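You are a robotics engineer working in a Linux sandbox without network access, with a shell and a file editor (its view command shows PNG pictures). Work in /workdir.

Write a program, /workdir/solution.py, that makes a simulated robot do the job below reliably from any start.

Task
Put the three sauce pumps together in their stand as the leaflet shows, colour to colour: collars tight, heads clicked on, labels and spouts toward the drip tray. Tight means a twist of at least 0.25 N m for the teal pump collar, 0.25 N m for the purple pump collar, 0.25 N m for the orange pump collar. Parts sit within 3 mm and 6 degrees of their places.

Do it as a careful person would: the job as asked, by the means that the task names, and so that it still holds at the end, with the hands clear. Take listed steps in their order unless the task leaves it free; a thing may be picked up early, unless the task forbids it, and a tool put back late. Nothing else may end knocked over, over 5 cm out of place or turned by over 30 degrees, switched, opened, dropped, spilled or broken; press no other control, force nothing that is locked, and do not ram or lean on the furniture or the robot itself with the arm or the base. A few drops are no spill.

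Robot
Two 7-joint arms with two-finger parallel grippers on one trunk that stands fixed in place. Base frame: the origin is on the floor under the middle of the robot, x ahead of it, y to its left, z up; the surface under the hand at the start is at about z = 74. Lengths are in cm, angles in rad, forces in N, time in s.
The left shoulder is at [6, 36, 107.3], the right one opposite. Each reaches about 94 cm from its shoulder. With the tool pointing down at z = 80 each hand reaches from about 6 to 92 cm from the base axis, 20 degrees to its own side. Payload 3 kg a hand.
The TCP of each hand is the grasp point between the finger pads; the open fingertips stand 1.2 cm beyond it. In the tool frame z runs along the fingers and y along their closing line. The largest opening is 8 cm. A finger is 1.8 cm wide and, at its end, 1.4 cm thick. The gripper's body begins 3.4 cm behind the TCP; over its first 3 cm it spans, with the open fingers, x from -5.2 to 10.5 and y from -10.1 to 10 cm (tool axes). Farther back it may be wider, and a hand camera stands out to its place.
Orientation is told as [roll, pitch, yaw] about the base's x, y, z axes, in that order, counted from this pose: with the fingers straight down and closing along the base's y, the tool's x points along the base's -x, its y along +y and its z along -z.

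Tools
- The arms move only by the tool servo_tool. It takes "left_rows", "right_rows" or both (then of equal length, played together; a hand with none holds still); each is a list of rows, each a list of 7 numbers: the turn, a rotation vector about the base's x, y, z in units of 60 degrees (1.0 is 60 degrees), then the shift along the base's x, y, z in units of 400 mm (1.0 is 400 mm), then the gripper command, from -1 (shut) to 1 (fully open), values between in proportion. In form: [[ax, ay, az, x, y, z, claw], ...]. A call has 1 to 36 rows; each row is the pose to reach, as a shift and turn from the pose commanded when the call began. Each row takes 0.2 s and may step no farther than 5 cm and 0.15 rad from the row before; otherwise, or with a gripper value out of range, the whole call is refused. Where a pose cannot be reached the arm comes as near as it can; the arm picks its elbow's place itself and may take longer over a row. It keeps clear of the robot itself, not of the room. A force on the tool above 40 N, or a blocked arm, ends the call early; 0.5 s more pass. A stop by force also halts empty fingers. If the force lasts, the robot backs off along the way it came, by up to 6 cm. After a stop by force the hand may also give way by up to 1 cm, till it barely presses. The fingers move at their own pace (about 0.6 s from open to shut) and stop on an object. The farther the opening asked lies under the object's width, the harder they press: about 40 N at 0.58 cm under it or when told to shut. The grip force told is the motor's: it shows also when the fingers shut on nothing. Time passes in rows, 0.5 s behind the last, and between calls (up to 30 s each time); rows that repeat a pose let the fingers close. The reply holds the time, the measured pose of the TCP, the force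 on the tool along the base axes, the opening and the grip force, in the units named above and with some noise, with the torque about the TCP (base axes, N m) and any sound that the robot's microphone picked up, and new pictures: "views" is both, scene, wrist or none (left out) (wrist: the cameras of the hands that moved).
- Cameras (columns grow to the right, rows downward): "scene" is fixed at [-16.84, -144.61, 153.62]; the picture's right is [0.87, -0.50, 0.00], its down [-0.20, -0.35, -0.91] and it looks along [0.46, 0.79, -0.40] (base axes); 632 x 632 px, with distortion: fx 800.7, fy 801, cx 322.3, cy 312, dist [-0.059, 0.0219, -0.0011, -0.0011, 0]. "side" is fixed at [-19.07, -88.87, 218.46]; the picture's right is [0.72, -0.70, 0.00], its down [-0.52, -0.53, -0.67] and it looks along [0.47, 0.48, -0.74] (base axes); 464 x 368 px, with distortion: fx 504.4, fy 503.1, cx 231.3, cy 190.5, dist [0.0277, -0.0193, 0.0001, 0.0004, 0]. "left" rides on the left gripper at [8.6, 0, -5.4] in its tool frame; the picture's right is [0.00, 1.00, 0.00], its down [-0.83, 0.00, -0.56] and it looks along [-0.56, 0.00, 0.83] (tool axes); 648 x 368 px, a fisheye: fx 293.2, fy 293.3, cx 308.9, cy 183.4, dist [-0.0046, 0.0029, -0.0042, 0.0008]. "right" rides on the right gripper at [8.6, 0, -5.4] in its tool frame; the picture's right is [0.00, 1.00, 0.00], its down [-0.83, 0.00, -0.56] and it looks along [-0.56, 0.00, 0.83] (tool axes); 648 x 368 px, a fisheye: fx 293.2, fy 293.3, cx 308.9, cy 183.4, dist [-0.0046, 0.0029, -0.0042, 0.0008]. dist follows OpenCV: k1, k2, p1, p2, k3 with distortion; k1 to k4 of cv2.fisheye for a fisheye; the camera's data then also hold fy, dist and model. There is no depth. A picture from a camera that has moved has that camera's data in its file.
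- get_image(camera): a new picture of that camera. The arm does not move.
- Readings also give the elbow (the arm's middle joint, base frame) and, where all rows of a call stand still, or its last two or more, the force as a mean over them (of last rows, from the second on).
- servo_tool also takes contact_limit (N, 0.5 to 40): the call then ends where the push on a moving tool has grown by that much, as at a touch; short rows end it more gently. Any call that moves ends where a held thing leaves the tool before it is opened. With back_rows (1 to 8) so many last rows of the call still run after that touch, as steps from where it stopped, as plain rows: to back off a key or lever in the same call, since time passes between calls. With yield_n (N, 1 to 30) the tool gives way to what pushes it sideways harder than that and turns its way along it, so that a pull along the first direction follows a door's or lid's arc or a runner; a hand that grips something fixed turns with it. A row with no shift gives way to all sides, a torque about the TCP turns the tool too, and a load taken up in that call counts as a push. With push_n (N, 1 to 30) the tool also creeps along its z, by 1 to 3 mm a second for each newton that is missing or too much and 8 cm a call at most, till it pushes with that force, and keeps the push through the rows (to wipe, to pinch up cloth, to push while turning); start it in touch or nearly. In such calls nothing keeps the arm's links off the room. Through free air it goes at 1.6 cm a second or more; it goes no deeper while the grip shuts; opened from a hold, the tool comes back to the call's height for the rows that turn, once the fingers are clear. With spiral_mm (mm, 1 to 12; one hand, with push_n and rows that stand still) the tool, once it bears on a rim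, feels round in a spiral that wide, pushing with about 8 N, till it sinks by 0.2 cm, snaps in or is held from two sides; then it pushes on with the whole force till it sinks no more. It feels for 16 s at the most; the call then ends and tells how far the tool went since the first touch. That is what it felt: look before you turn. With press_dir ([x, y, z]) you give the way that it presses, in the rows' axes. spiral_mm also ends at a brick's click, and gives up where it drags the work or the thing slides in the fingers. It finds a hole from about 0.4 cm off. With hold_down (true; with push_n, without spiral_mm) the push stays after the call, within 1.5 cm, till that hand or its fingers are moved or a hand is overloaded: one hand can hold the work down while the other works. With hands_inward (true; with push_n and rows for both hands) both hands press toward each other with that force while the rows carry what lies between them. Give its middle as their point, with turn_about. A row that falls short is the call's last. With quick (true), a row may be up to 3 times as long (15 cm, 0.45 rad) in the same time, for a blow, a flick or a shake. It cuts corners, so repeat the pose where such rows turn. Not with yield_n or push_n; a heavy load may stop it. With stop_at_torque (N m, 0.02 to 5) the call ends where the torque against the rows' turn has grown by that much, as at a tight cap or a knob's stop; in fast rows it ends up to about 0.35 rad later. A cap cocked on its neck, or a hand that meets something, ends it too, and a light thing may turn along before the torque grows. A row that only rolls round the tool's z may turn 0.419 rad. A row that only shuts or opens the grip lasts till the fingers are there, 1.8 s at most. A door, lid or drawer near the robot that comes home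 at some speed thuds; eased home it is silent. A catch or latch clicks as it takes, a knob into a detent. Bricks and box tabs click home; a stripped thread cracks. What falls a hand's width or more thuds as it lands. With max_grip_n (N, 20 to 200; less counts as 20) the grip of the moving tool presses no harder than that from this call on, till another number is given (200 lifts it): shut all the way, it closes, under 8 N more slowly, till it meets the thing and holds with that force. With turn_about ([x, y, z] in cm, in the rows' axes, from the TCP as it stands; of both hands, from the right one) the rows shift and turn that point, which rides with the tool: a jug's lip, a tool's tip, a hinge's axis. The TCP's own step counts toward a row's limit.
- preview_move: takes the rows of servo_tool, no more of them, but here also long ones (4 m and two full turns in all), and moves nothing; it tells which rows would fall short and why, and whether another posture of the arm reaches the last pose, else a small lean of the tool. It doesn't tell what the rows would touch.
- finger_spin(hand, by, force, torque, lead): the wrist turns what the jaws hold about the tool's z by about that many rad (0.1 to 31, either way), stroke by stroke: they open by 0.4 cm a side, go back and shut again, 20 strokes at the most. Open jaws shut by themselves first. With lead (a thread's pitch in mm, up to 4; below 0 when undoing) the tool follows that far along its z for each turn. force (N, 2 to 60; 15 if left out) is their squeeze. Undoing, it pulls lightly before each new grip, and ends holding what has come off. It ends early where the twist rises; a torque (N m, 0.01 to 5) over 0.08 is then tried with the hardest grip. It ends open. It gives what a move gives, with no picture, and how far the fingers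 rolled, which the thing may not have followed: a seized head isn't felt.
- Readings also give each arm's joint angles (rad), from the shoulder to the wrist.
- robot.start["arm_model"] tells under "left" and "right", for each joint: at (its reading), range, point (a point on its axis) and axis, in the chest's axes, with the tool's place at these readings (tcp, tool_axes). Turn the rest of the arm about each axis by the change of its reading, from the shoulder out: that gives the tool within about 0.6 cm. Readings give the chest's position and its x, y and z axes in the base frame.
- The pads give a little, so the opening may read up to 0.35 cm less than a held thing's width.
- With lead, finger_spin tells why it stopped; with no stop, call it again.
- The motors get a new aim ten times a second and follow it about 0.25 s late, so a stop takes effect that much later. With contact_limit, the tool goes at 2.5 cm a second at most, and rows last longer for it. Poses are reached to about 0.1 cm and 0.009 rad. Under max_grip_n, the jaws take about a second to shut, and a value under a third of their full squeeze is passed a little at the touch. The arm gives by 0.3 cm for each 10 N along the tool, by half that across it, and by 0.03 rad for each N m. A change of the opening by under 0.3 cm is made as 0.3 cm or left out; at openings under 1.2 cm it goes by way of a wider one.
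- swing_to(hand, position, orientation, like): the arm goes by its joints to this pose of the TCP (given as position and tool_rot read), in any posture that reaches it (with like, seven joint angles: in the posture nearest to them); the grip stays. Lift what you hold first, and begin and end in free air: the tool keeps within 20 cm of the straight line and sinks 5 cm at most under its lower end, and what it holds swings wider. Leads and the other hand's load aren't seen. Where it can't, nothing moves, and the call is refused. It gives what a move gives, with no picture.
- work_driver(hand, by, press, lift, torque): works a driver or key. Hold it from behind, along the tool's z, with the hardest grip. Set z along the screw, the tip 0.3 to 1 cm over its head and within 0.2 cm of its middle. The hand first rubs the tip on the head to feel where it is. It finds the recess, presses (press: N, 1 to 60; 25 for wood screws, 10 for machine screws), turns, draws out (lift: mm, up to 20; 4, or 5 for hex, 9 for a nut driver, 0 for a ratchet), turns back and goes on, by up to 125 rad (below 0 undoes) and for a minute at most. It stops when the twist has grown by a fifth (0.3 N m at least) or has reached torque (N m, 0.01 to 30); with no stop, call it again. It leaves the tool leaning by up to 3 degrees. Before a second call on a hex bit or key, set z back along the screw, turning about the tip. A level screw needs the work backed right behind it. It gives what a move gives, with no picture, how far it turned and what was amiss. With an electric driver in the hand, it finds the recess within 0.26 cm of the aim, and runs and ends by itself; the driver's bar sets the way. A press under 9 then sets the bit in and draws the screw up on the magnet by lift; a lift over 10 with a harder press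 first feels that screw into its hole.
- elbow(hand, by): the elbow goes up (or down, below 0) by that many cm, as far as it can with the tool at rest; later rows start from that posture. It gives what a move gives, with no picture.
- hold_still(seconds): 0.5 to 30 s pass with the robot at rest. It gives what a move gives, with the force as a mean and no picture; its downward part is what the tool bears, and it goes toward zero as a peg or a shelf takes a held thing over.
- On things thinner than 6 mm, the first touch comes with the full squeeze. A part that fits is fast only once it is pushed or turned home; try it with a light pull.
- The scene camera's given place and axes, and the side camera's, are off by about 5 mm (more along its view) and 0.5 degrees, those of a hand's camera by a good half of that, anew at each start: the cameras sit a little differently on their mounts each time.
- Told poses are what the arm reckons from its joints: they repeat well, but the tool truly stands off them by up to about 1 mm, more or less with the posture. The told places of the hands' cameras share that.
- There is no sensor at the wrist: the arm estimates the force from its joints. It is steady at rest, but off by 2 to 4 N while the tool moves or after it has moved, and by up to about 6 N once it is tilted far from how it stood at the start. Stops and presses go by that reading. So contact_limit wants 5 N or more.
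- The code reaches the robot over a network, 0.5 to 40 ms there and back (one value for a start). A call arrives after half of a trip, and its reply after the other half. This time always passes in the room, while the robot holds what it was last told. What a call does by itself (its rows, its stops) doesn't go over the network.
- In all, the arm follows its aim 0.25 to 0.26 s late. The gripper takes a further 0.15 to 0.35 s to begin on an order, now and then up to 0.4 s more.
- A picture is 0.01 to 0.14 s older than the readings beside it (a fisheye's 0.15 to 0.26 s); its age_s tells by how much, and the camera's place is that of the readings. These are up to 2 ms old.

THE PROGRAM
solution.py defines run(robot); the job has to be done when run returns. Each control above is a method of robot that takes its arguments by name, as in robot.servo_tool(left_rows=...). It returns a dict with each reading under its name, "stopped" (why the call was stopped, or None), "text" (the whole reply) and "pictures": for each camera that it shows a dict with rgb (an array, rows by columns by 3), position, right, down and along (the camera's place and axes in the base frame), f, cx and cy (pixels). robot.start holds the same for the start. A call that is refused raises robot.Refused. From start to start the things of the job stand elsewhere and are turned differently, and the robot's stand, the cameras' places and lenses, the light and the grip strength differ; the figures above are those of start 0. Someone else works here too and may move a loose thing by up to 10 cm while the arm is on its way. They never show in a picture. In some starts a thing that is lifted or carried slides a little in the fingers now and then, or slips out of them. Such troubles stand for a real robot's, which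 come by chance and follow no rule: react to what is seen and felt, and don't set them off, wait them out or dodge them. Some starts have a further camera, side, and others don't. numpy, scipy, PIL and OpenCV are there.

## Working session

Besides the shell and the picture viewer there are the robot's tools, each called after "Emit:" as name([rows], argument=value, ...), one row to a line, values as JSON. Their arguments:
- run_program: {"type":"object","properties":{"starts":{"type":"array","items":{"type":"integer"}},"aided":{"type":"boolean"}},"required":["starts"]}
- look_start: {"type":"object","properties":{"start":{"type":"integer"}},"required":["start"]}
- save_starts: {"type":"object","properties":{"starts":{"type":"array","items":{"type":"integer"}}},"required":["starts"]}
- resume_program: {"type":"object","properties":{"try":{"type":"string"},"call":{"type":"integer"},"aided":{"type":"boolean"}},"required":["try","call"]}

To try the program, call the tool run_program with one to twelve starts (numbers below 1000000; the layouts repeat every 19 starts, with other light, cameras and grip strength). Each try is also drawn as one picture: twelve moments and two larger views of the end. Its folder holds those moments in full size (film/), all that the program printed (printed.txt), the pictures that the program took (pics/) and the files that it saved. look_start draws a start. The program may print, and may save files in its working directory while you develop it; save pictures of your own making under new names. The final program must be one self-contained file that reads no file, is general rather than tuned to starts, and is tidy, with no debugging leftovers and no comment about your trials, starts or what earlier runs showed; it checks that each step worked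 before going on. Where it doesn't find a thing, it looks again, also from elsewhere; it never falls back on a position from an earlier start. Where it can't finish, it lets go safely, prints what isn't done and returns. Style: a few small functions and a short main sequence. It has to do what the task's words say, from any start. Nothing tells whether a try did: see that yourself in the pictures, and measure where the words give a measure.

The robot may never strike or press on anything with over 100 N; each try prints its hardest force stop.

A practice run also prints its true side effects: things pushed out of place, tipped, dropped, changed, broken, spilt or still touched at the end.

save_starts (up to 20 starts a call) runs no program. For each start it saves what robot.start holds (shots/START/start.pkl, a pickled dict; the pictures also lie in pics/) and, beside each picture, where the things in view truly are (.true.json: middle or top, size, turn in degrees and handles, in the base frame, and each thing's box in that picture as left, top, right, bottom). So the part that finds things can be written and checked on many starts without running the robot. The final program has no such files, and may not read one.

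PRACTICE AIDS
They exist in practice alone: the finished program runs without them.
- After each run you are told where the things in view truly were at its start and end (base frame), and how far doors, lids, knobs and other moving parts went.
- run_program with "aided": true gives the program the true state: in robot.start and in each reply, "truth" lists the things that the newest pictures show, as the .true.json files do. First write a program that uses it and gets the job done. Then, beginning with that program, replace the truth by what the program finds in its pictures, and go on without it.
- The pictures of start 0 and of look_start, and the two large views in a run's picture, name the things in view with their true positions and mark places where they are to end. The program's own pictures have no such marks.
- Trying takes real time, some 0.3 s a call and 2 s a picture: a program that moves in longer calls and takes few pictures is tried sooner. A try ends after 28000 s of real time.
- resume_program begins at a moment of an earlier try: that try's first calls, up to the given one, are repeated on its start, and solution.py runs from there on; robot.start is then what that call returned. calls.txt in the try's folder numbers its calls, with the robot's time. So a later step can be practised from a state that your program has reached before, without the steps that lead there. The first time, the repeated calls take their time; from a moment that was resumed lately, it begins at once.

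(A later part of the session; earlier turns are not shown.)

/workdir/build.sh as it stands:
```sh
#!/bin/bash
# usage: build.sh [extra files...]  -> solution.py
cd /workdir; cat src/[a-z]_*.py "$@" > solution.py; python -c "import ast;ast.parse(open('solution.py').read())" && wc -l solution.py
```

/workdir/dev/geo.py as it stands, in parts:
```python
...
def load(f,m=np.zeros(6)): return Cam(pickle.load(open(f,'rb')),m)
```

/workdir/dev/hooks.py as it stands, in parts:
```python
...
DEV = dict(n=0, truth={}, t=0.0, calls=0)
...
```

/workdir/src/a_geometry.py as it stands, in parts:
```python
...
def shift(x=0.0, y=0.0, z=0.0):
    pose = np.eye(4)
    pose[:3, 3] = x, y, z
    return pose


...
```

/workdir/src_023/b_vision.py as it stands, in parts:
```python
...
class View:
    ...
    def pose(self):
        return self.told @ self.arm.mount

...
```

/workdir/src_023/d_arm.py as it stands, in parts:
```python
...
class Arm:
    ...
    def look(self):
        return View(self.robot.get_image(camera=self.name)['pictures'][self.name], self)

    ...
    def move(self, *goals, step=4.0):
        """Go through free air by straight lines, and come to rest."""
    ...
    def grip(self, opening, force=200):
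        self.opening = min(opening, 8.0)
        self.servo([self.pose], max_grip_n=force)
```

Emit:
run_program(starts=[134,136,139,140,142,144,150], aided=true)

```text
start 134: the program ran to its end; ended at 962 s after 362 calls; force stops 0; side effects: none; picture: runs/026_start134/film.png
truly, at the start (base frame, cm): teal tasting bottle middle [79.6, 43.9, 80.6], turned -117.0 degrees; teal pump tube middle [77.8, -31.8, 82.8], turned 90.0 degrees; purple tasting bottle middle [77.0, 35.9, 80.6], turned -90.0 degrees; purple pump tube middle [77.8, -16.2, 82.8], turned 90.0 degrees; orange tasting bottle middle [67.5, 43.7, 80.6], turned 67.0 degrees; orange pump tube middle [77.8, -24.0, 82.8], turned 90.0 degrees; steel drip tray middle [53.4, 29.5, 76.0], turned -5.0 degrees; teal pump collar middle [69.8, -24.0, 76.2], turned 90.0 degrees; teal pump head middle [58.9, -16.2, 76.5], turned -90.0 degrees; purple pump collar middle [71.1, -32.3, 76.2], turned 126.0 degrees; purple pump head middle [60.9, -21.8, 76.5], turned 64.0 degrees; orange pump collar middle [72.3, -11.2, 75.9], turned 166.0 degrees; orange pump head middle [58.9, -31.8, 76.5], turned -90.0 degrees; grey bottle board middle [67.6, 33.6, 74.6], turned -88.0 degrees; grey parts board middle [67.3, -24.0, 79.6], turned -90.0 degrees; pump stand middle [67.0, 6.0, 75.5], turned -90.0 degrees
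truly, at the end (base frame, cm): teal tasting bottle middle [70.1, 14.5, 80.4], turned -90.0 degrees; teal pump tube middle [70.1, 14.5, 83.4], turned 84.0 degrees; purple tasting bottle middle [70.2, 6.1, 80.4], turned -90.0 degrees; purple pump tube middle [70.2, 6.0, 83.4], turned 87.0 degrees; orange tasting bottle middle [70.1, -2.4, 80.4], turned -90.0 degrees; orange pump tube middle [70.1, -2.5, 83.4], turned 121.0 degrees; steel drip tray middle [63.3, 6.1, 75.8], turned -90.0 degrees; teal pump collar middle [70.1, 14.5, 85.4], turned -61.0 degrees; teal pump head middle [67.8, 14.5, 89.9], turned -89.0 degrees; purple pump collar middle [70.2, 6.1, 85.4], turned -38.0 degrees; purple pump head middle [67.9, 6.0, 89.9], turned -90.0 degrees; orange pump collar middle [70.1, -2.4, 85.4], turned -95.0 degrees; orange pump head middle [67.8, -2.5, 89.9], turned -90.0 degrees; grey bottle board middle [67.6, 33.6, 74.6], turned -88.0 degrees; grey parts board middle [67.3, -24.0, 79.6], turned -90.0 degrees
the orange head is not where it was
All three pumps stand assembled.

start 136: the program ran to its end; ended at 994 s after 391 calls; force stops 0; side effects: none; picture: runs/026_start136/film.png
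truly, at the start (base frame, cm): teal tasting bottle middle [85.4, 31.7, 80.6], turned -12.0 degrees; teal pump tube middle [82.8, -41.8, 82.8], turned 90.0 degrees; purple tasting bottle middle [73.0, 15.8, 80.6], turned -174.0 degrees; purple pump tube middle [82.8, -26.2, 82.8], turned 90.0 degrees; orange tasting bottle middle [73.6, 45.6, 76.6], turned -158.0 degrees; orange pump tube middle [82.8, -34.0, 82.8], turned 90.0 degrees; steel drip tray middle [64.3, 26.3, 76.0], turned -89.0 degrees; teal pump collar middle [73.2, -44.7, 76.2], turned -49.0 degrees; teal pump head middle [75.2, -32.4, 76.5], turned -2.0 degrees; purple pump collar middle [66.2, -47.2, 75.7], turned 73.0 degrees; purple pump head middle [65.3, -33.3, 76.5], turned 34.0 degrees; orange pump collar middle [73.2, -21.3, 76.0], turned 106.0 degrees; orange pump head middle [64.0, -41.8, 76.5], turned -90.0 degrees; grey bottle board middle [73.3, 26.4, 74.6], turned -89.0 degrees; pump stand middle [72.0, -4.0, 75.5], turned -90.0 degrees; grey parts board middle [72.3, -34.0, 79.6], turned -90.0 degrees
truly, at the end (base frame, cm): teal tasting bottle middle [75.1, 4.5, 80.4], turned -89.0 degrees; teal pump tube middle [75.1, 4.4, 83.4], turned 129.0 degrees; purple tasting bottle middle [75.1, -3.9, 80.4], turned -90.0 degrees; purple pump tube middle [75.1, -3.9, 83.4], turned 119.0 degrees; orange tasting bottle middle [75.1, -12.4, 80.4], turned -90.0 degrees; orange pump tube middle [75.1, -12.5, 83.4], turned 120.0 degrees; steel drip tray middle [68.5, -4.0, 75.8], turned -90.0 degrees; teal pump collar middle [75.1, 4.5, 85.4], turned 161.0 degrees; teal pump head middle [72.8, 4.4, 89.9], turned -90.0 degrees; purple pump collar middle [75.1, -3.9, 85.4], turned -98.0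 degrees; purple pump head middle [72.8, -3.9, 89.9], turned -89.0 degrees; orange pump collar middle [75.1, -12.4, 85.4], turned -145.0 degrees; orange pump head middle [72.8, -12.5, 89.8], turned -90.0 degrees; grey parts board middle [72.3, -34.0, 79.6], turned -90.0 degrees
the purple collar is not where it was
All three pumps stand assembled.

start 139: the program ran to its end; ended at 1609 s after 636 calls; force stops 0; side effects: none; picture: runs/026_start139/film.png
truly, at the start (base frame, cm): teal tasting bottle middle [77.0, 17.2, 80.6], turned 137.0 degrees; teal pump tube middle [77.8, -41.8, 82.8], turned 90.0 degrees; purple tasting bottle middle [66.3, 24.7, 80.6], turned 59.0 degrees; purple pump tube middle [77.8, -26.2, 82.8], turned 90.0 degrees; orange tasting bottle middle [79.2, 45.5, 76.6], turned 8.0 degrees; orange pump tube middle [77.8, -34.0, 82.8], turned 90.0 degrees; steel drip tray middle [55.2, 32.5, 76.0], turned -97.0 degrees; teal pump collar middle [66.6, -33.5, 76.2], turned -31.0 degrees; teal pump head middle [62.7, -18.8, 74.9], turned -167.0 degrees; purple pump collar middle [69.8, -41.8, 76.2], turned 90.0 degrees; purple pump head middle [58.9, -34.0, 76.5], turned -90.0 degrees; orange pump collar middle [72.4, -21.4, 76.0], turned -46.0 degrees; orange pump head middle [61.4, -42.1, 76.5], turned -90.0 degrees; pump stand middle [67.0, -4.0, 75.5], turned -90.0 degrees; grey bottle board middle [67.2, 27.2, 74.6], turned -97.0 degrees; grey parts board middle [67.3, -34.0, 79.6], turned -90.0 degrees
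truly, at the end (base frame, cm): teal tasting bottle middle [58.6, -23.8, 77.8], turned -7.0 degrees; teal pump tube middle [58.2, -26.8, 77.8], turned 173.0 degrees; purple tasting bottle middle [70.1, -4.0, 80.4], turned -91.0 degrees; purple pump tube middle [70.2, -3.9, 83.4], turned 86.0 degrees; orange tasting bottle middle [70.1, -12.4, 80.4], turned -89.0 degrees; orange pump tube middle [70.1, -12.5, 83.4], turned 84.0 degrees; steel drip tray middle [63.3, -4.0, 75.8], turned -90.0 degrees; teal pump collar middle [58.0, -28.8, 77.8], turned -7.0 degrees; teal pump head middle [59.7, -33.8, 77.5], turned 12.0 degrees; purple pump collar middle [70.1, -4.0, 85.4], turned -61.0 degrees; purple pump head middle [67.9, -3.9, 89.9], turned -91.0 degrees; orange pump collar middle [70.1, -12.4, 85.4], turned 24.0 degrees; orange pump head middle [67.7, -12.5, 89.9], turned -90.0 degrees; grey parts board middle [67.3, -34.0, 79.6], turned -90.0 degrees; grey bottle board middle [67.2, 27.2, 74.6], turned -97.0 degrees
the fingers met something over the teal head
the fingers met something over the teal head
the fingers met something over the teal head
the fingers met something over the teal head
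the fingers met something over the teal head
the fingers met something over the teal head
the purple head is not where it was
Not done: teal head

start 140: the program ran to its end; ended at 838 s after 318 calls; force stops 0; side effects: none; picture: runs/026_start140/film.png
truly, at the start (base frame, cm): teal tasting bottle middle [71.7, 10.2, 79.1], turned 90.0 degrees; teal pump tube middle [77.8, -41.8, 82.8], turned 90.0 degrees; purple tasting bottle middle [68.3, 46.0, 76.6], turned 3.0 degrees; purple pump tube middle [77.8, -26.2, 82.8], turned 90.0 degrees; orange tasting bottle middle [80.5, 34.9, 80.6], turned -163.0 degrees; orange pump tube middle [77.8, -34.0, 82.8], turned 90.0 degrees; steel drip tray middle [52.8, 31.5, 76.0], turned -23.0 degrees; teal pump collar middle [69.4, -37.1, 76.2], turned -105.0 degrees; teal pump head middle [58.9, -26.2, 76.5], turned -90.0 degrees; purple pump collar middle [70.4, -44.3, 76.2], turned -111.0 degrees; purple pump head middle [60.0, -34.5, 76.5], turned 84.0 degrees; orange pump collar middle [66.6, -26.2, 76.2], turned 67.0 degrees; orange pump head middle [59.0, -41.8, 76.5], turned -90.0 degrees; grey parts board middle [67.3, -34.0, 79.6], turned -90.0 degrees; grey bottle board middle [67.8, 26.5, 74.6], turned -87.0 degrees; pump stand middle [67.0, -4.0, 75.5], turned -90.0 degrees
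truly, at the end (base frame, cm): teal tasting bottle middle [70.2, 4.5, 80.4], turned -90.0 degrees; teal pump tube middle [70.1, 4.6, 83.4], turned 128.0 degrees; purple tasting bottle middle [70.1, -3.9, 80.4], turned -90.0 degrees; purple pump tube middle [70.1, -4.0, 83.4], turned 113.0 degrees; orange tasting bottle middle [70.2, -12.5, 80.4], turned -90.0 degrees; orange pump tube middle [70.1, -12.5, 83.4], turned 119.0 degrees; steel drip tray middle [63.4, -4.2, 75.8], turned -90.0 degrees; teal pump collar middle [70.2, 4.5, 85.4], turned 111.0 degrees; teal pump head middle [67.8, 4.6, 89.9], turned -90.0 degrees; purple pump collar middle [70.1, -3.9, 85.4], turned 101.0 degrees; purple pump head middle [67.7, -4.0, 89.8], turned -90.0 degrees; orange pump collar middle [70.2, -12.5, 85.4], turned -104.0 degrees; orange pump head middle [67.8, -12.5, 89.9], turned -90.0 degrees; grey parts board middle [67.3, -34.0, 79.6], turned -90.0 degrees; grey bottle board middle [67.8, 26.6, 74.6], turned -87.0 degrees
All three pumps stand assembled.

start 142: the program ran to its end; ended at 784 s after 285 calls; force stops 0; side effects: none; picture: runs/026_start142/film.png
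truly, at the start (base frame, cm): teal tasting bottle middle [72.3, 32.4, 80.6], turned -116.0 degrees; teal pump tube middle [77.9, -32.4, 82.8], turned 90.0 degrees; purple tasting bottle middle [67.2, 46.3, 80.6], turned 81.0 degrees; purple pump tube middle [77.8, -16.8, 82.8], turned 90.0 degrees; orange tasting bottle middle [76.9, 44.6, 80.6], turned -179.0 degrees; orange pump tube middle [77.9, -24.6, 82.8], turned 90.0 degrees; steel drip tray middle [55.5, 34.9, 76.0], turned -117.0 degrees; teal pump collar middle [67.5, -28.7, 76.2], turned -122.0 degrees; teal pump head middle [63.6, -11.8, 75.3], turned 87.0 degrees; purple pump collar middle [71.2, -35.0, 76.2], turned -102.0 degrees; purple pump head middle [59.0, -24.7, 76.5], turned -90.0 degrees; orange pump collar middle [69.8, -16.9, 76.2], turned 90.0 degrees; orange pump head middle [59.0, -32.5, 76.5], turned -90.0 degrees; grey parts board middle [67.4, -24.7, 79.6], turned -90.0 degrees; pump stand middle [67.0, 6.0, 75.5], turned -90.0 degrees; grey bottle board middle [67.3, 36.0, 74.6], turned -90.0 degrees
truly, at the end (base frame, cm): teal tasting bottle middle [70.1, 14.5, 80.4], turned -90.0 degrees; teal pump tube middle [70.2, 14.5, 83.4], turned 110.0 degrees; purple tasting bottle middle [70.1, 6.1, 80.4], turned -89.0 degrees; purple pump tube middle [70.2, 6.1, 83.4], turned 109.0 degrees; orange tasting bottle middle [70.2, -2.4, 80.4], turned -90.0 degrees; orange pump tube middle [70.1, -2.4, 83.4], turned 133.0 degrees; steel drip tray middle [63.4, 6.0, 75.8], turned -90.0 degrees; teal pump collar middle [70.1, 14.5, 85.4], turned 84.0 degrees; teal pump head middle [67.8, 14.5, 89.9], turned -90.0 degrees; purple pump collar middle [70.1, 6.1, 85.4], turned 74.0 degrees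; purple pump head middle [67.9, 6.1, 89.9], turned -90.0 degrees; orange pump collar middle [70.2, -2.4, 85.4], turned -67.0 degrees; orange pump head middle [67.8, -2.4, 89.9], turned -89.0 degrees; grey bottle board middle [67.3, 36.0, 74.6], turned -90.0 degrees; grey parts board middle [67.4, -24.7, 79.6], turned -90.0 degrees
All three pumps stand assembled.

start 144: the program ran to its end; ended at 932 s after 346 calls; force stops 0; side effects: none; picture: runs/026_start144/film.png
truly, at the start (base frame, cm): teal tasting bottle middle [75.8, 27.0, 80.6], turned -92.0 degrees; teal pump tube middle [82.8, -41.8, 82.8], turned 90.0 degrees; purple tasting bottle middle [66.9, 14.6, 80.6], turned -22.0 degrees; purple pump tube middle [82.8, -26.2, 82.8], turned 90.0 degrees; orange tasting bottle middle [85.9, 25.0, 80.6], turned 84.0 degrees; orange pump tube middle [82.8, -34.0, 82.8], turned 90.0 degrees; steel drip tray middle [58.0, 25.7, 76.0], turned 88.0 degrees; teal pump collar middle [74.8, -34.0, 76.2], turned 90.0 degrees; teal pump head middle [65.2, -25.9, 76.5], turned -73.0 degrees; purple pump collar middle [72.0, -42.5, 76.2], turned 31.0 degrees; purple pump head middle [63.9, -34.0, 76.5], turned -90.0 degrees; orange pump collar middle [73.8, -25.9, 76.2], turned 169.0 degrees; orange pump head middle [63.9, -41.8, 76.5], turned -90.0 degrees; grey parts board middle [72.3, -34.0, 79.6], turned -90.0 degrees; grey bottle board middle [72.3, 26.0, 74.6], turned -90.0 degrees
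truly, at the end (base frame, cm): teal tasting bottle middle [75.1, 4.6, 80.4], turned -90.0 degrees; teal pump tube middle [75.2, 4.5, 83.4], turned 95.0 degrees; purple tasting bottle middle [75.1, -4.0, 80.4], turned -91.0 degrees; purple pump tube middle [75.1, -4.0, 83.4], turned 85.0 degrees; orange tasting bottle middle [75.1, -12.4, 80.4], turned -89.0 degrees; orange pump tube middle [75.1, -12.5, 83.4], turned 77.0 degrees; steel drip tray middle [68.3, -4.0, 75.8], turned 90.0 degrees; teal pump collar middle [75.1, 4.6, 85.4], turned -79.0 degrees; teal pump head middle [72.8, 4.5, 89.9], turned -90.0 degrees; purple pump collar middle [75.1, -4.0, 85.4], turned -139.0 degrees; purple pump head middle [72.8, -4.0, 89.9], turned -90.0 degrees; orange pump collar middle [75.1, -12.4, 85.4], turned -5.0 degrees; orange pump head middle [72.8, -12.5, 89.9], turned -89.0 degrees; grey parts board middle [72.3, -34.0, 79.6], turned -90.0 degrees
All three pumps stand assembled.

start 150: the program ran to its end; ended at 793 s after 298 calls; force stops 0; side effects: none; picture: runs/026_start150/film.png
truly, at the start (base frame, cm): teal tasting bottle middle [79.6, 42.0, 80.6], turned -123.0 degrees; teal pump tube middle [77.8, -31.8, 82.8], turned 90.0 degrees; purple tasting bottle middle [69.0, 31.5, 80.6], turned -142.0 degrees; purple pump tube middle [77.8, -16.2, 82.8], turned 90.0 degrees; orange tasting bottle middle [81.2, 32.8, 80.6], turned -114.0 degrees; orange pump tube middle [77.8, -24.0, 82.8], turned 90.0 degrees; steel drip tray middle [61.1, 39.1, 76.0], turned 82.0 degrees; teal pump collar middle [69.1, -22.6, 76.2], turned 44.0 degrees; teal pump head middle [58.9, -16.2, 76.5], turned -90.0 degrees; purple pump collar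 middle [67.8, -31.7, 76.2], turned 8.0 degrees; purple pump head middle [58.9, -24.0, 76.5], turned -90.0 degrees; orange pump collar middle [71.3, -13.5, 76.2], turned 87.0 degrees; orange pump head middle [58.9, -31.8, 76.5], turned -90.0 degrees; grey parts board middle [67.3, -24.0, 79.6], turned -90.0 degrees; grey bottle board middle [67.0, 36.4, 74.6], turned -93.0 degrees; pump stand middle [67.0, 6.0, 75.5], turned -90.0 degrees
truly, at the end (base frame, cm): teal tasting bottle middle [70.1, 14.5, 80.4], turned -89.0 degrees; teal pump tube middle [70.1, 14.5, 83.4], turned 100.0 degrees; purple tasting bottle middle [70.1, 6.0, 80.4], turned -90.0 degrees; purple pump tube middle [70.2, 6.0, 83.4], turned 82.0 degrees; orange tasting bottle middle [70.1, -2.4, 80.4], turned -91.0 degrees; orange pump tube middle [70.1, -2.5, 83.4], turned 108.0 degrees; steel drip tray middle [63.3, 6.1, 75.8], turned 90.0 degrees; teal pump collar middle [70.1, 14.5, 85.4], turned -137.0 degrees; teal pump head middle [67.8, 14.5, 89.9], turned -91.0 degrees; purple pump collar middle [70.1, 6.0, 85.4], turned -169.0 degrees; purple pump head middle [67.8, 5.9, 89.9], turned -89.0 degrees; orange pump collar middle [70.1, -2.4, 85.4], turned -19.0 degrees; orange pump head middle [67.8, -2.5, 89.9], turned -90.0 degrees; grey bottle board middle [67.0, 36.4, 74.6], turned -93.0 degrees; grey parts board middle [67.3, -24.0, 79.6], turned -90.0 degrees
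All three pumps stand assembled.
```

```bash
cd /workdir; grep -n "teal head" runs/026_start139/log.txt | cut -c1-200 | head -70
```

```text
11:  52.0 c30 v15 scan teal head 0.77 [ 62.52 -18.74  75.02] yaw -169.1 tilt 107.0 ERR [-0.18  0.06  0.12] yaw -92.1 truetilt 92
14:  72.5 c39 v19   near teal head 0.78 [ 62.57 -18.85  74.96] yaw -168.1 tilt 92.5 ERR [-0.13 -0.05  0.06] yaw -91.1 truetilt 92
183: 715.9 c247 v79 stage teal head right 3.3 (array([-0.05,  0.16,  0.  ]), np.float64(92.44753917412834)) [46.16 -5.42 75.29]
194: 740.0 c262 v83 seat teal head right 7.1 (array([-0.2 , -0.01,  0.  ]), np.float64(104.97057525270273)) (array([-0.36, -1.33,  0.  ]), np.float64(-15.258198095756313))
230: 860.6 c310 v92 inspect teal head 0.0 [69.73  2.27 90.14] yaw 75.4 tilt 0.1 ERR [10.43 36.77 12.84] yaw -9.6 truetilt 89
233: 880.9 c321 v97 scan teal head 0.24 [66.24  5.23 76.62] yaw -84.3 tilt 33.0 ERR [ 6.94 39.73 -0.68] yaw -169.3 truetilt 89
239: 918.0 c337 v102 scan teal head 0.39 [ 57.33 -32.49  78.42] yaw 83.9 tilt 96.5 ERR [-1.97  2.01  1.12] yaw -1.1 truetilt 89
240: 936.2 c345 v106   near teal head 0.86 [ 59.17 -34.43  77.37] yaw 157.8 tilt 88.6 ERR [-0.13  0.07  0.07] yaw 72.8 truetilt 89
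241: 936.2 c345 v106 stage teal head right 5.3 (array([0.01, 0.22, 0.  ]), np.float64(-9.771191455944788)) [46.18 -2.18 75.29]
248: 962.6 c352 v108 TROUBLE the fingers met something over the teal head
249: 983.6 c364 v113 scan teal head 0.84 [ 58.88 -34.23  77.41] yaw 154.7 tilt 92.6 ERR [-0.12  0.07  0.11] yaw 70.7 truetilt 89
250: 998.9 c372 v117   near teal head 0.85 [ 58.88 -34.24  77.46] yaw 155.7 tilt 91.6 ERR [-0.12  0.06  0.16] yaw 71.7 truetilt 89
251: 998.9 c372 v117 stage teal head right 7.7 (array([-0.  , -0.14,  0.  ]), np.float64(-12.564962671380364)) [46.18 -2.18 75.29]
257:1027.2 c378 v119 TROUBLE the fingers met something over the teal head
258:1047.2 c390 v124 scan teal head 0.84 [ 58.98 -34.16  77.42] yaw 155.4 tilt 92.6 ERR [-0.12  0.04  0.12] yaw 71.4 truetilt 89
259:1062.3 c398 v128   near teal head 0.86 [ 58.99 -34.17  77.47] yaw 156.1 tilt 91.5 ERR [-0.11  0.03  0.17] yaw 72.1 truetilt 89
260:1062.3 c398 v128 stage teal head right 9.5 (array([0.07, 0.2 , 0.  ]), np.float64(168.09479540927006)) [49.52 -2.09 75.29]
267:1095.9 c406 v130 TROUBLE the fingers met something over the teal head
268:1114.9 c418 v135 scan teal head 0.31 [ 56.99 -31.47  77.58] yaw 62.0 tilt 0.7 ERR [-2.11  2.73  0.28] yaw -22.0 truetilt 89
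269:1131.9 c428 v140 scan teal head 0.86 [ 59.01 -34.17  77.39] yaw 156.6 tilt 93.5 ERR [-0.09  0.03  0.09] yaw 72.6 truetilt 89
270:1149.0 c436 v144   near teal head 0.86 [ 59.   -34.14  77.46] yaw 156.3 tilt 91.6 ERR [-0.1   0.06  0.16] yaw 72.3 truetilt 89
271:1149.0 c436 v144 stage teal head right 11.0 (array([0.07, 0.2 , 0.  ]), np.float64(10.304624967913178)) [46.18 -2.18 75.29]
278:1177.8 c443 v146 TROUBLE the fingers met something over the teal head
279:1199.0 c455 v151 scan teal head 0.86 [ 58.94 -33.95  77.41] yaw 155.2 tilt 92.3 ERR [-0.06  0.05  0.11] yaw 71.2 truetilt 89
280:1214.4 c463 v155   near teal head 0.85 [ 58.96 -33.95  77.44] yaw 155.6 tilt 91.5 ERR [-0.04  0.05  0.14] yaw 71.6 truetilt 89
281:1214.4 c463 v155 stage teal head left 12.5 (array([-0.32, -0.38,  0.  ]), np.float64(-213.1447801790866)) [50.24 -3.58 75.29]
288:1252.7 c472 v157 TROUBLE the fingers met something over the teal head
289:1282.2 c486 v162 scan teal head 0.71 [ 59.32 -33.83  77.44] yaw 163.1 tilt 68.2 ERR [-0.18  0.07 -0.06] yaw 61.1 truetilt 86
290:1297.5 c494 v166   near teal head 0.86 [ 59.41 -33.8   77.57] yaw 160.4 tilt 89.1 ERR [-0.09  0.1   0.07] yaw 58.4 truetilt 86
291:1297.5 c494 v166 stage teal head right 13.3 (array([-0.05, -0.17,  0.  ]), np.float64(170.18564464620874)) [49.52 -2.09 75.29]
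298:1332.4 c502 v168 TROUBLE the fingers met something over the teal head
299:1335.4 c504 v168 GIVEN UP teal head [ 59.41 -33.8   77.58] yaw 160.4 tilt 90.6 ERR [-0.09  0.1   0.08] yaw 58.4 truetilt 86
```

View /workdir/runs/026_start139/film.png

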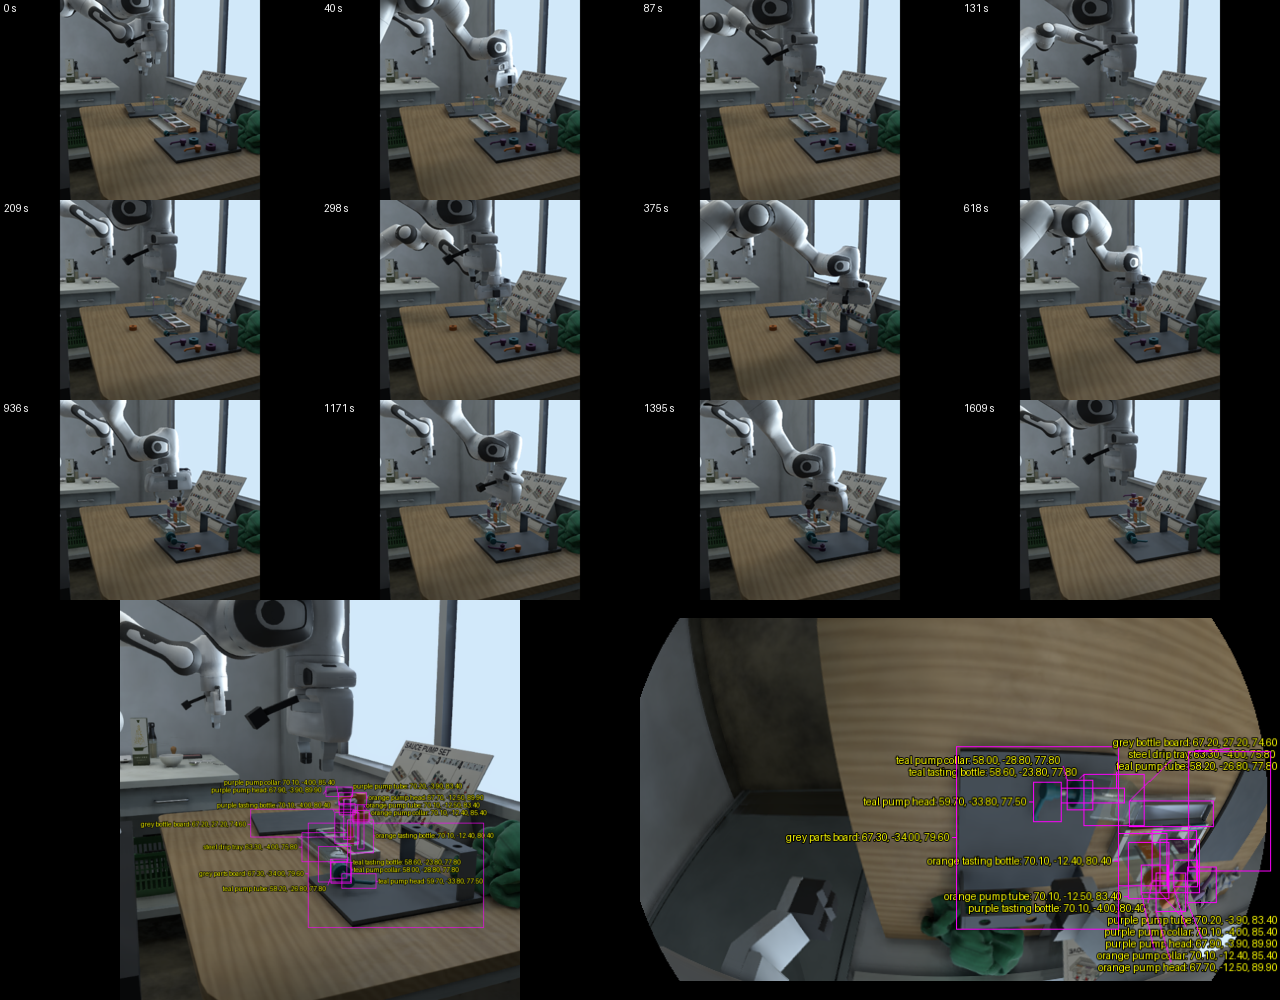

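```bash
cd /workdir && sed -n 183,240p runs/026_start139/log.txt | cut -c1-330
```

```text
 715.9 c247 v79 stage teal head right 3.3 (array([-0.05,  0.16,  0.  ]), np.float64(92.44753917412834)) [46.16 -5.42 75.29]
 722.3 c249 v80    confirm [0.6  0.71] 0.07
 722.3 c249 v80    refit [ 62.58 -18.83  74.99] yaw -169.1 tilt 90.9 ERR [-0.12 -0.03  0.09] yaw -92.1 truetilt 92
 723.6 c251 v81    confirm [0.61 0.68] 0.06
 723.6 c251 v81    refit [ 62.58 -18.82  75.02] yaw -168.7 tilt 91.8 ERR [-0.12 -0.02  0.12] yaw -91.7 truetilt 92
 725.9 c253 v81    feel -0.01 [ 0.8  0.6 -1.2] 
 727.8 c254 v81    feel 0.03 [-1.  -1.3 -1.4] 
 728.9 c255 v81    grip 1.66 [-0.1 -0.9 -1.4]
 733.0 c257 v82    in hand 0.1 0.1 0.18 [-0.01  0.   -0.07  0.07  1.88 -1.76] was [48.05 -3.57 78.26] yaw -165.0 tilt 89.9 ERR [-0.05 -0.07  0.06] yaw 32.0 truetilt 89 now [48.   -3.52 78.29] yaw -163.3 tilt 91.8 ERR [-0.1  -0.02  0.09] yaw 33.7 truetilt 89
 736.2 c259 v82    feel 0.09 [1.9 0.  0.2] stopped in row 7 (right hand): the force on the tool changed
 740.0 c262 v83    let go 0.6 [-0.13 -0.04 -0.    0.07 -0.29  2.48] [48.25 -3.52 75.24] yaw -162.8 tilt 90.0 ERR [-0.15 -0.22  0.34] yaw -98.8 truetilt 92
 740.0 c262 v83 seat teal head right 7.1 (array([-0.2 , -0.01,  0.  ]), np.float64(104.97057525270273)) (array([-0.36, -1.33,  0.  ]), np.float64(-15.258198095756313))
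 752.6 c264 v84    confirm [0.59 0.63] 0.11
 752.6 c264 v84    refit [48.19 -3.03 74.3 ] yaw -163.3 tilt 89.9 ERR [-0.21  0.27 -0.6 ] yaw -99.3 truetilt 92
 754.0 c266 v85    confirm [0.25 0.82] 0.22
 754.0 c266 v85    refit [48.25 -3.17 74.73] yaw -160.8 tilt 92.6 ERR [-0.15  0.13 -0.17] yaw -96.8 truetilt 92
 756.0 c268 v85    feel 0.07 [ 1.2  2.5 -0.4] 
 758.0 c269 v85    feel -0.0 [0.4 2.1 1.1] 
 759.0 c270 v85    grip 1.68 [0.6 0.3 1.9]
 768.5 c273 v86    in hand 0.21 0.21 0.16 [-0.    0.   -0.05 -0.04 -0.89  1.38] was [69.21  2.28 92.67] yaw 75.4 tilt 0.2 ERR [ 0.21 -0.02  0.17] yaw -2.6 truetilt 1 now [69.13  2.26 92.63] yaw 75.1 tilt 1.4 ERR [ 0.13 -0.04  0.13] yaw -2.9 truetilt 1
 768.5 c273 v86    stand 0.0 [66.83 -3.97 75.5 ] yaw 0.3 tilt 0.0 ERR [-0.17  0.03  0.  ] yaw 0.3 truetilt 0
 768.5 c273 v86    under 0.49 [69.94  4.54 85.4 ] yaw 0.3 tilt 0.0 ERR [-0.16  0.04  0.  ] yaw 0.0 truetilt 0
 771.3 c275 v86    feel 0.51 [4.4 1.1 4.2] stopped in row 5 (right hand): the force on the tool changed
 775.0 c277 v86    feel 0.48 [2.6 3.5 3.5] stopped in row 3 (right hand): the force on the tool changed
 792.1 c278 v86       [right p=[69.43  4.7  89.86] w=1.66 F=[ 2.8  0.7 11.9]] ['the right tool went since the first touch: [-0.01, -0.03, 0.0]']
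 793.2 c279 v86    feel 0.47 [1.2 3.9 4. ] stopped in row 3 (right hand): the force on the tool changed
 795.6 c282 v87    in hand 0.21 0.21 0.29 [-0.01 -0.   -0.22 -0.02 -1.17 -0.01] was [69.29  2.25 92.67] yaw 75.3 tilt 0.1 ERR [ 0.19 -0.05  0.07] yaw -1.7 truetilt 2 now [69.06  2.31 92.73] yaw 75.4 tilt 1.3 ERR [-0.04  0.01  0.13] yaw -1.6 truetilt 2
 795.6 c282 v87    stand 0.0 [66.83 -3.97 75.5 ] yaw 0.3 tilt 0.0 ERR [-0.17  0.03  0.  ] yaw 0.3 truetilt 0
 795.6 c282 v87    under 0.49 [69.96  4.54 85.4 ] yaw 0.3 tilt 0.0 ERR [-0.14  0.04 -0.  ] yaw 0.0 truetilt 0
 798.4 c284 v87    feel 0.49 [0.4 0.8 7.3] stopped in row 5 (right hand): the force on the tool changed
 801.9 c286 v87    feel 0.49 [0.9 1.9 6.4] stopped in row 3 (right hand): the force on the tool changed
 819.0 c287 v87       [right p=[69.38  4.73 89.87] w=1.66 F=[ 3.2  0.2 11.9]] ['the right tool went since the first touch: [-0.03, -0.02, -0.01]']
 820.1 c288 v87    feel 0.44 [1.  1.9 4. ] stopped in row 3 (right hand): the force on the tool changed
 822.5 c291 v88    in hand 0.25 0.25 0.46 [-0.    0.   -0.37 -0.03 -1.67  0.27] was [69.3   2.25 92.8 ] yaw 75.5 tilt 0.2 ERR [ 0.3  -0.05 -0.  ] yaw -1.5 truetilt 5 now [68.91  2.35 92.88] yaw 75.5 tilt 1.6 ERR [-0.09  0.05  0.08] yaw -1.5 truetilt 5
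 822.5 c291 v88    stand 0.0 [66.83 -3.97 75.5 ] yaw 0.3 tilt 0.0 ERR [-0.17  0.03  0.  ] yaw 0.3 truetilt 0
 822.5 c291 v88    under 0.49 [69.99  4.52 85.4 ] yaw 0.3 tilt 0.0 ERR [-0.11  0.02  0.  ] yaw 0.0 truetilt 0
 825.3 c293 v88    feel 0.41 [2.3 0.6 5.1] stopped in row 5 (right hand): the force on the tool changed
 828.8 c295 v88    feel 0.35 [ 1.8 -0.4  4.1] stopped in row 3 (right hand): the force on the tool changed
 833.6 c296 v88       [right p=[69.71  4.7  89.11] w=1.66 F=[1.1 2.1 4.2]] ['the right tool went since the first touch: [0.21, 0.0, -0.6]', 'stopped in row 10 (right hand): it sank and bears again, or is held from two sides; the commanded pose is now the measured one']
 834.3 c297 v88    feel -0.27 [1.1 1.2 8.1] 
 837.6 c298 v88       [right p=[69.77  4.69 88.61] w=1.66 F=[-0.4 -0.3 19. ]] ['heard: snap']
 837.6 c298 v88    click [69.77  4.69 88.61] [-0.4 -0.3 19. ] None
 838.5 c299 v88    after [69.78  4.69 88.61] [-0.9  0.  17.4]
 839.6 c300 v88    eased [69.73  4.7  88.84] [0.8 2.2 0.3]
 843.2 c303 v89    let go 0.0 [-0.  0.  0.  0. -0.  0.] [69.72  2.27 90.14] yaw 75.4 tilt 0.2 ERR [  2.52  -0.63 -12.96] yaw 0.4 truetilt 22
 848.4 c304 v89       [right p=[ 44.97 -47.97 105.07] w=2.95 F=[1.2 2.7 0.3]] ['heard: thud']
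 860.6 c310 v92    stand 0.76 [66.82 -3.91 75.5 ] yaw -0.3 tilt 0.0 ERR [-0.18  0.09  0.  ] yaw -0.3 truetilt 0
 860.6 c310 v92 inspect teal head 0.0 [69.73  2.27 90.14] yaw 75.4 tilt 0.1 ERR [10.43 36.77 12.84] yaw -9.6 truetilt 89
 877.1 c319 v96       [left p=[74.73  5.92 95.7 ] w=7.99 F=[0.  1.8 0.7]] ['left hand out of reach, approached as far as the arm can: row 1']
 877.1 c319 v96    elbow 0.459
 880.9 c321 v97 scan teal head 0.24 [66.24  5.23 76.62] yaw -84.3 tilt 33.0 ERR [ 6.94 39.73 -0.68] yaw -169.3 truetilt 89
 897.0 c325 v97    unwound 0.003
 905.2 c330 v99       [right p=[ 50.29  -3.87 102.12] w=7.99 F=[ 1.5  0.5 -1.3]] ['right hand out of reach, approached as far as the arm can: row 1']
 905.2 c330 v99    elbow 0.71
 914.2 c335 v101       [right p=[ 69.45 -10.13 102.21] w=7.99 F=[ 2.   0.6 -2.2]] ['right hand out of reach, approached as far as the arm can: row 1']
 914.2 c335 v101    elbow 0.12
 918.0 c337 v102 scan teal head 0.39 [ 57.33 -32.49  78.42] yaw 83.9 tilt 96.5 ERR [-1.97  2.01  1.12] yaw -1.1 truetilt 89
 936.2 c345 v106   near teal head 0.86 [ 59.17 -34.43  77.37] yaw 157.8 tilt 88.6 ERR [-0.13  0.07  0.07] yaw 72.8 truetilt 89
```

```bash
cd /workdir && cat dev/off.py | head -70; python - <<'E'
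import pickle,cv2,numpy as np
ims=[]
for n in (86,88,89):
    p=pickle.load(open(f'runs/026_start139/v/{n:03d}.pkl','rb'))
    ims.append(cv2.imdecode(p['png'],1)[:,:,::-1]); print(p['p'],p['width'],p['R'].round(2).tolist())
    print([(t['name'],t['centre'],t['tilt'],t['yaw']) for t in p['truth'] if 'teal' in t['name']])
cv2.imwrite('tmp/a.png',np.vstack(ims))
E
grep -n "" runs/026_start139/calls.txt | sed -n 296,308p | cut -c1-400
```

```text
import pickle,sys,time,glob
for f in sorted(glob.glob('/workdir/src/[abc]_*.py')): exec(compile(open(f).read(),f,'exec'))
sys.path.insert(0,'/workdir'); from tools import tile
np.set_printoptions(precision=2,suppress=True,linewidth=220)
class FakeArm:
    def __init__(s): s.mount=np.eye(4)
def mkview(p,arm):
    arm.pose=shift(*p['p']); arm.pose[:3,:3]=p['R']; arm.width=p['width']
    v=View(p,arm); v.tag=p.get('tag'); return v
def survey(s):
    P=pickle.load(open(f'/workdir/data/survey{s}.pkl','rb'))
    arms={'left':FakeArm(),'right':FakeArm()}
    T={}
    for p in P:
        for t in p['truth']: T[t['name']]=t
    return [mkview(p,arms[p['hand']]) for p in P],arms,T
NAMES={'bottle':'{} tasting bottle','collar':'{} pump collar','head':'{} pump head','tube':'{} pump tube','tray':'steel drip tray','stand':'pump stand'}
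MID={'bottle':[0,0,5.4],'collar':[0,0,1],'head':[-2.35,0,1.3],'tube':[0,0,-2.4],'tray':[0,0,.8],'stand':[0,0,1.5]}
def true_pose(T,kind,colour=None):
    t=T[NAMES[kind].format(colour)]
    return shift(*t['centre'])@turn('z',t['yaw']+90)@shift(*-np.array(MID[kind])), t['tilt']
def draw(v,items,base=None,scale=2):
    im=v.rgb if base is None else cv2.cvtColor((v.channel(base)*255).astype(np.uint8),cv2.COLOR_GRAY2RGB)
    im=cv2.resize(im,None,fx=scale,fy=scale,interpolation=cv2.INTER_CUBIC)
    for looks,pose in items:
        P,N,d,w=edges(looks,pose,v,3)
        for uv,dd,ww in zip(v.project(P),d,w):
            cv2.circle(im,tuple(((uv+.5)*scale-.5).round().astype(int)),1,(0,255,0) if abs(dd)<1.5 and ww>.25 else (255,0,0),-1)
    return im
def loadv(folder,ns,arms=None,use_mount=False):
    """views saved by the dev hooks"""
    arms=arms or {'left':FakeArm(),'right':FakeArm()}; V=[]
    for n in ns:
        p=pickle.load(open(f'{folder}/v/{n:03d}.pkl','rb')); p['rgb']=cv2.imdecode(p['png'],1)
        v=mkview(p,arms[p['hand']]); v.n=n; v.p=p; v.T={t['name']:t for t in (p['truth'] or [])}; V.append(v)
        if use_mount: v.arm.mount=p['mount']
    return V,arms
[69.21  4.7  91.37] 1.68 [[-0.19, 0.25, 0.95], [0.05, 0.97, -0.25], [-0.98, -0.0, -0.19]]
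[('teal tasting bottle', [70.1, 4.5, 80.4], 0, -90.0), ('teal pump tube', [70.1, 4.5, 83.4], 0, 108.0), ('teal pump collar', [70.1, 4.5, 85.4], 0, -179.0), ('teal pump head', [69.0, 2.3, 92.5], 1, -12.0)]
[69.29  4.68 91.5 ] 1.66 [[-0.19, 0.25, 0.95], [0.05, 0.97, -0.25], [-0.98, -0.0, -0.19]]
[('teal tasting bottle', [70.1, 4.5, 80.4], 0, -90.0), ('teal pump tube', [70.1, 4.5, 83.4], 0, 108.0), ('teal pump collar', [70.1, 4.5, 85.4], 0, -179.0), ('teal pump head', [69.0, 2.3, 92.8], 5, -13.0)]
[ 66.87   5.44 102.23] 2.98 [[-0.18, 0.25, 0.95], [0.05, 0.97, -0.25], [-0.98, 0.0, -0.19]]
[('teal tasting bottle', [66.3, 3.3, 92.9], 13, -89.0), ('teal pump tube', [66.7, 3.8, 95.8], 13, 109.0), ('teal pump collar', [67.0, 4.1, 97.8], 13, -179.0), ('teal pump head', [67.2, 2.9, 103.1], 22, -15.0)]
296:296 833.6 s servo_tool
297:297 834.3 s servo_tool
298:298 837.6 s servo_tool
299:299 838.5 s servo_tool
300:300 839.6 s servo_tool
301:301 840.8 s servo_tool
302:302 843.2 s servo_tool
303:303 843.2 s get_image
304:304 848.4 s servo_tool
305:305 853.5 s servo_tool
306:306 853.5 s get_image
307:307 857.0 s servo_tool
308:308 857.0 s get_image
```

View /workdir/tmp/a.png

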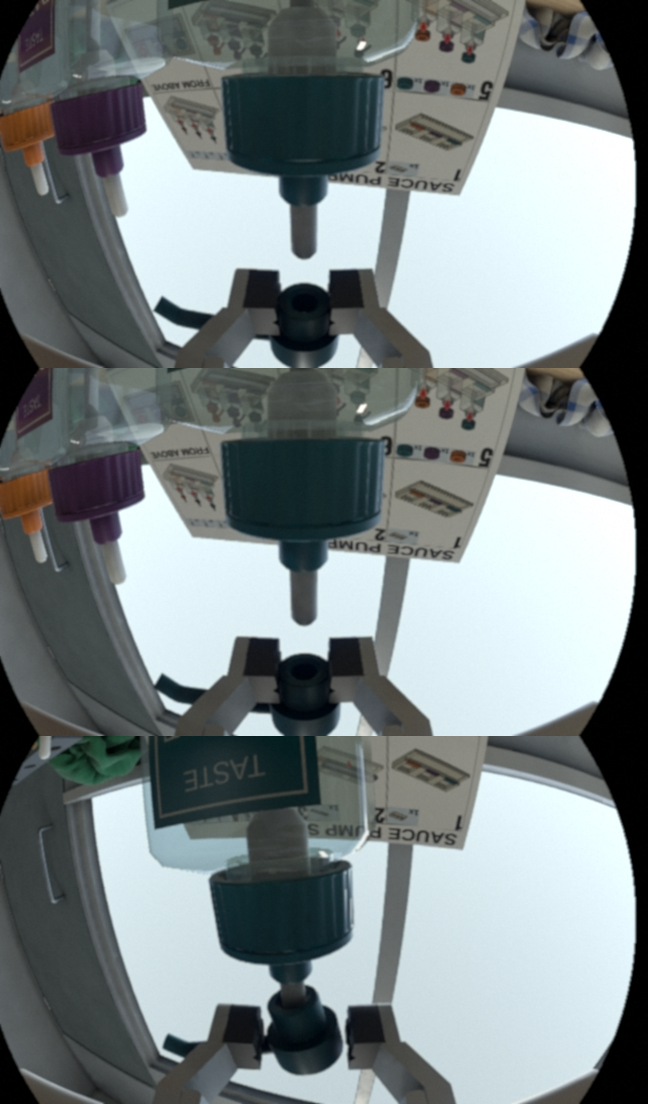

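```bash
cd /workdir && cat > dev/t_hook.py <<'E'

def run(robot):
    arm = Arm(robot, 'right'); arm.opening = 0
    def show(tag):
        v = arm.look()
        print(tag, arm.pose[:3, 3], arm.width, arm.force, [(t['name'][5:], t['centre'], t['tilt'], t['yaw']) for t in DEV['last'] if t['name'] in ('teal pump head', 'teal tasting bottle')])
    show('start')
    arm.grip(3.0)
    show('open')
    p = arm.pose
    for k in range(1, 7):
        arm.move(p @ shift(z=-.5 * k))
        show(f'back{k}')
    arm.move(shift(z=3) @ arm.pose)
    show('up')
E
./build.sh dev/hooks.py dev/t_hook.py
```

```text
1481 solution.py
```

Emit:
resume_program(try="026_start139", call=300, aided=true)

```text
start 139: the program ran to its end; ended at 849 s after 17 calls; force stops 0; side effects: none; picture: runs/027_start139/film.png
truly, at the start (base frame, cm): teal tasting bottle middle [77.0, 17.2, 80.6], turned 137.0 degrees; teal pump tube middle [77.8, -41.8, 82.8], turned 90.0 degrees; purple tasting bottle middle [66.3, 24.7, 80.6], turned 59.0 degrees; purple pump tube middle [77.8, -26.2, 82.8], turned 90.0 degrees; orange tasting bottle middle [79.2, 45.5, 76.6], turned 8.0 degrees; orange pump tube middle [77.8, -34.0, 82.8], turned 90.0 degrees; steel drip tray middle [55.2, 32.5, 76.0], turned -97.0 degrees; teal pump collar middle [66.6, -33.5, 76.2], turned -31.0 degrees; teal pump head middle [62.7, -18.8, 74.9], turned -167.0 degrees; purple pump collar middle [69.8, -41.8, 76.2], turned 90.0 degrees; purple pump head middle [58.9, -34.0, 76.5], turned -90.0 degrees; orange pump collar middle [72.4, -21.4, 76.0], turned -46.0 degrees; orange pump head middle [61.4, -42.1, 76.5], turned -90.0 degrees; pump stand middle [67.0, -4.0, 75.5], turned -90.0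 degrees; grey bottle board middle [67.2, 27.2, 74.6], turned -97.0 degrees; grey parts board middle [67.3, -34.0, 79.6], turned -90.0 degrees
truly, at the end (base frame, cm): teal tasting bottle middle [70.1, 4.5, 80.4], turned -90.0 degrees; teal pump tube middle [70.1, 4.4, 83.4], turned 108.0 degrees; purple tasting bottle middle [70.1, -4.0, 80.4], turned -88.0 degrees; purple pump tube middle [70.2, -4.0, 83.4], turned 88.0 degrees; orange tasting bottle middle [70.1, -12.5, 80.4], turned -88.0 degrees; orange pump tube middle [70.1, -12.5, 83.4], turned 85.0 degrees; steel drip tray middle [63.3, -4.0, 75.8], turned -90.0 degrees; teal pump collar middle [70.1, 4.5, 85.4], turned -178.0 degrees; teal pump head middle [69.6, 2.2, 90.0], turned -14.0 degrees; purple pump collar middle [70.1, -4.0, 85.4], turned -59.0 degrees; purple pump head middle [58.9, -34.0, 76.5], turned -90.0 degrees; orange pump collar middle [70.1, -12.5, 85.4], turned 25.0 degrees; orange pump head middle [61.4, -42.1, 76.5], turned -90.0 degrees; pump stand middle [67.0, -4.0, 75.5], turned -90.0 degrees; grey bottle board middle [67.2, 27.2, 74.6], turned -97.0 degrees; pump leaflet middle [95.3, -2.6, 87.3], turned -90.0 degrees
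start [69.72  4.71 88.84] 1.66 [0.8 2.2 0.3] [('tasting bottle', [70.1, 4.6, 80.6], 1, -90.0), ('pump head', [69.4, 2.4, 90.1], 6, -14.0)]
open [69.74  4.71 88.92] 2.95 [2.2 2.2 0.4] [('tasting bottle', [70.0, 4.4, 80.5], 1, -90.0), ('pump head', [69.3, 2.0, 90.0], 1, -13.0)]
back1 [69.23  4.85 88.99] 2.95 [1.4 2.6 1.7] [('tasting bottle', [69.8, 4.4, 80.6], 3, -90.0), ('pump head', [68.8, 2.1, 90.1], 2, -13.0)]
back2 [68.76  4.96 89.12] 2.95 [-0.1  2.9  0.6] [('tasting bottle', [69.7, 4.5, 80.8], 5, -90.0), ('pump head', [68.3, 2.2, 90.2], 4, -13.0)]
back3 [68.36  5.12 89.23] 2.95 [2.5 1.6 1.6] [('tasting bottle', [69.6, 4.5, 80.9], 7, -90.0), ('pump head', [67.9, 2.4, 90.3], 6, -13.0)]
back4 [67.87  5.11 89.3 ] 2.98 [1.8 1.5 4.2] [('tasting bottle', [69.5, 4.5, 80.9], 8, -90.0), ('pump head', [67.7, 2.4, 90.4], 6, -14.0)]
back5 [67.33  5.36 89.34] 2.98 [ 2.5 -1.1  1.6] [('tasting bottle', [69.5, 4.5, 80.9], 8, -90.0), ('pump head', [67.7, 2.3, 90.4], 6, -14.0)]
back6 [66.94  5.48 89.6 ] 2.95 [1.  1.4 2.4] [('tasting bottle', [70.2, 4.5, 80.4], 1, -90.0), ('pump head', [69.8, 2.2, 90.0], 3, -14.0)]
up [66.86  5.44 92.5 ] 2.95 [2.6 1.3 2.7] [('tasting bottle', [70.1, 4.5, 80.4], 0, -90.0), ('pump head', [69.6, 2.2, 90.0], 2, -14.0)]
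```

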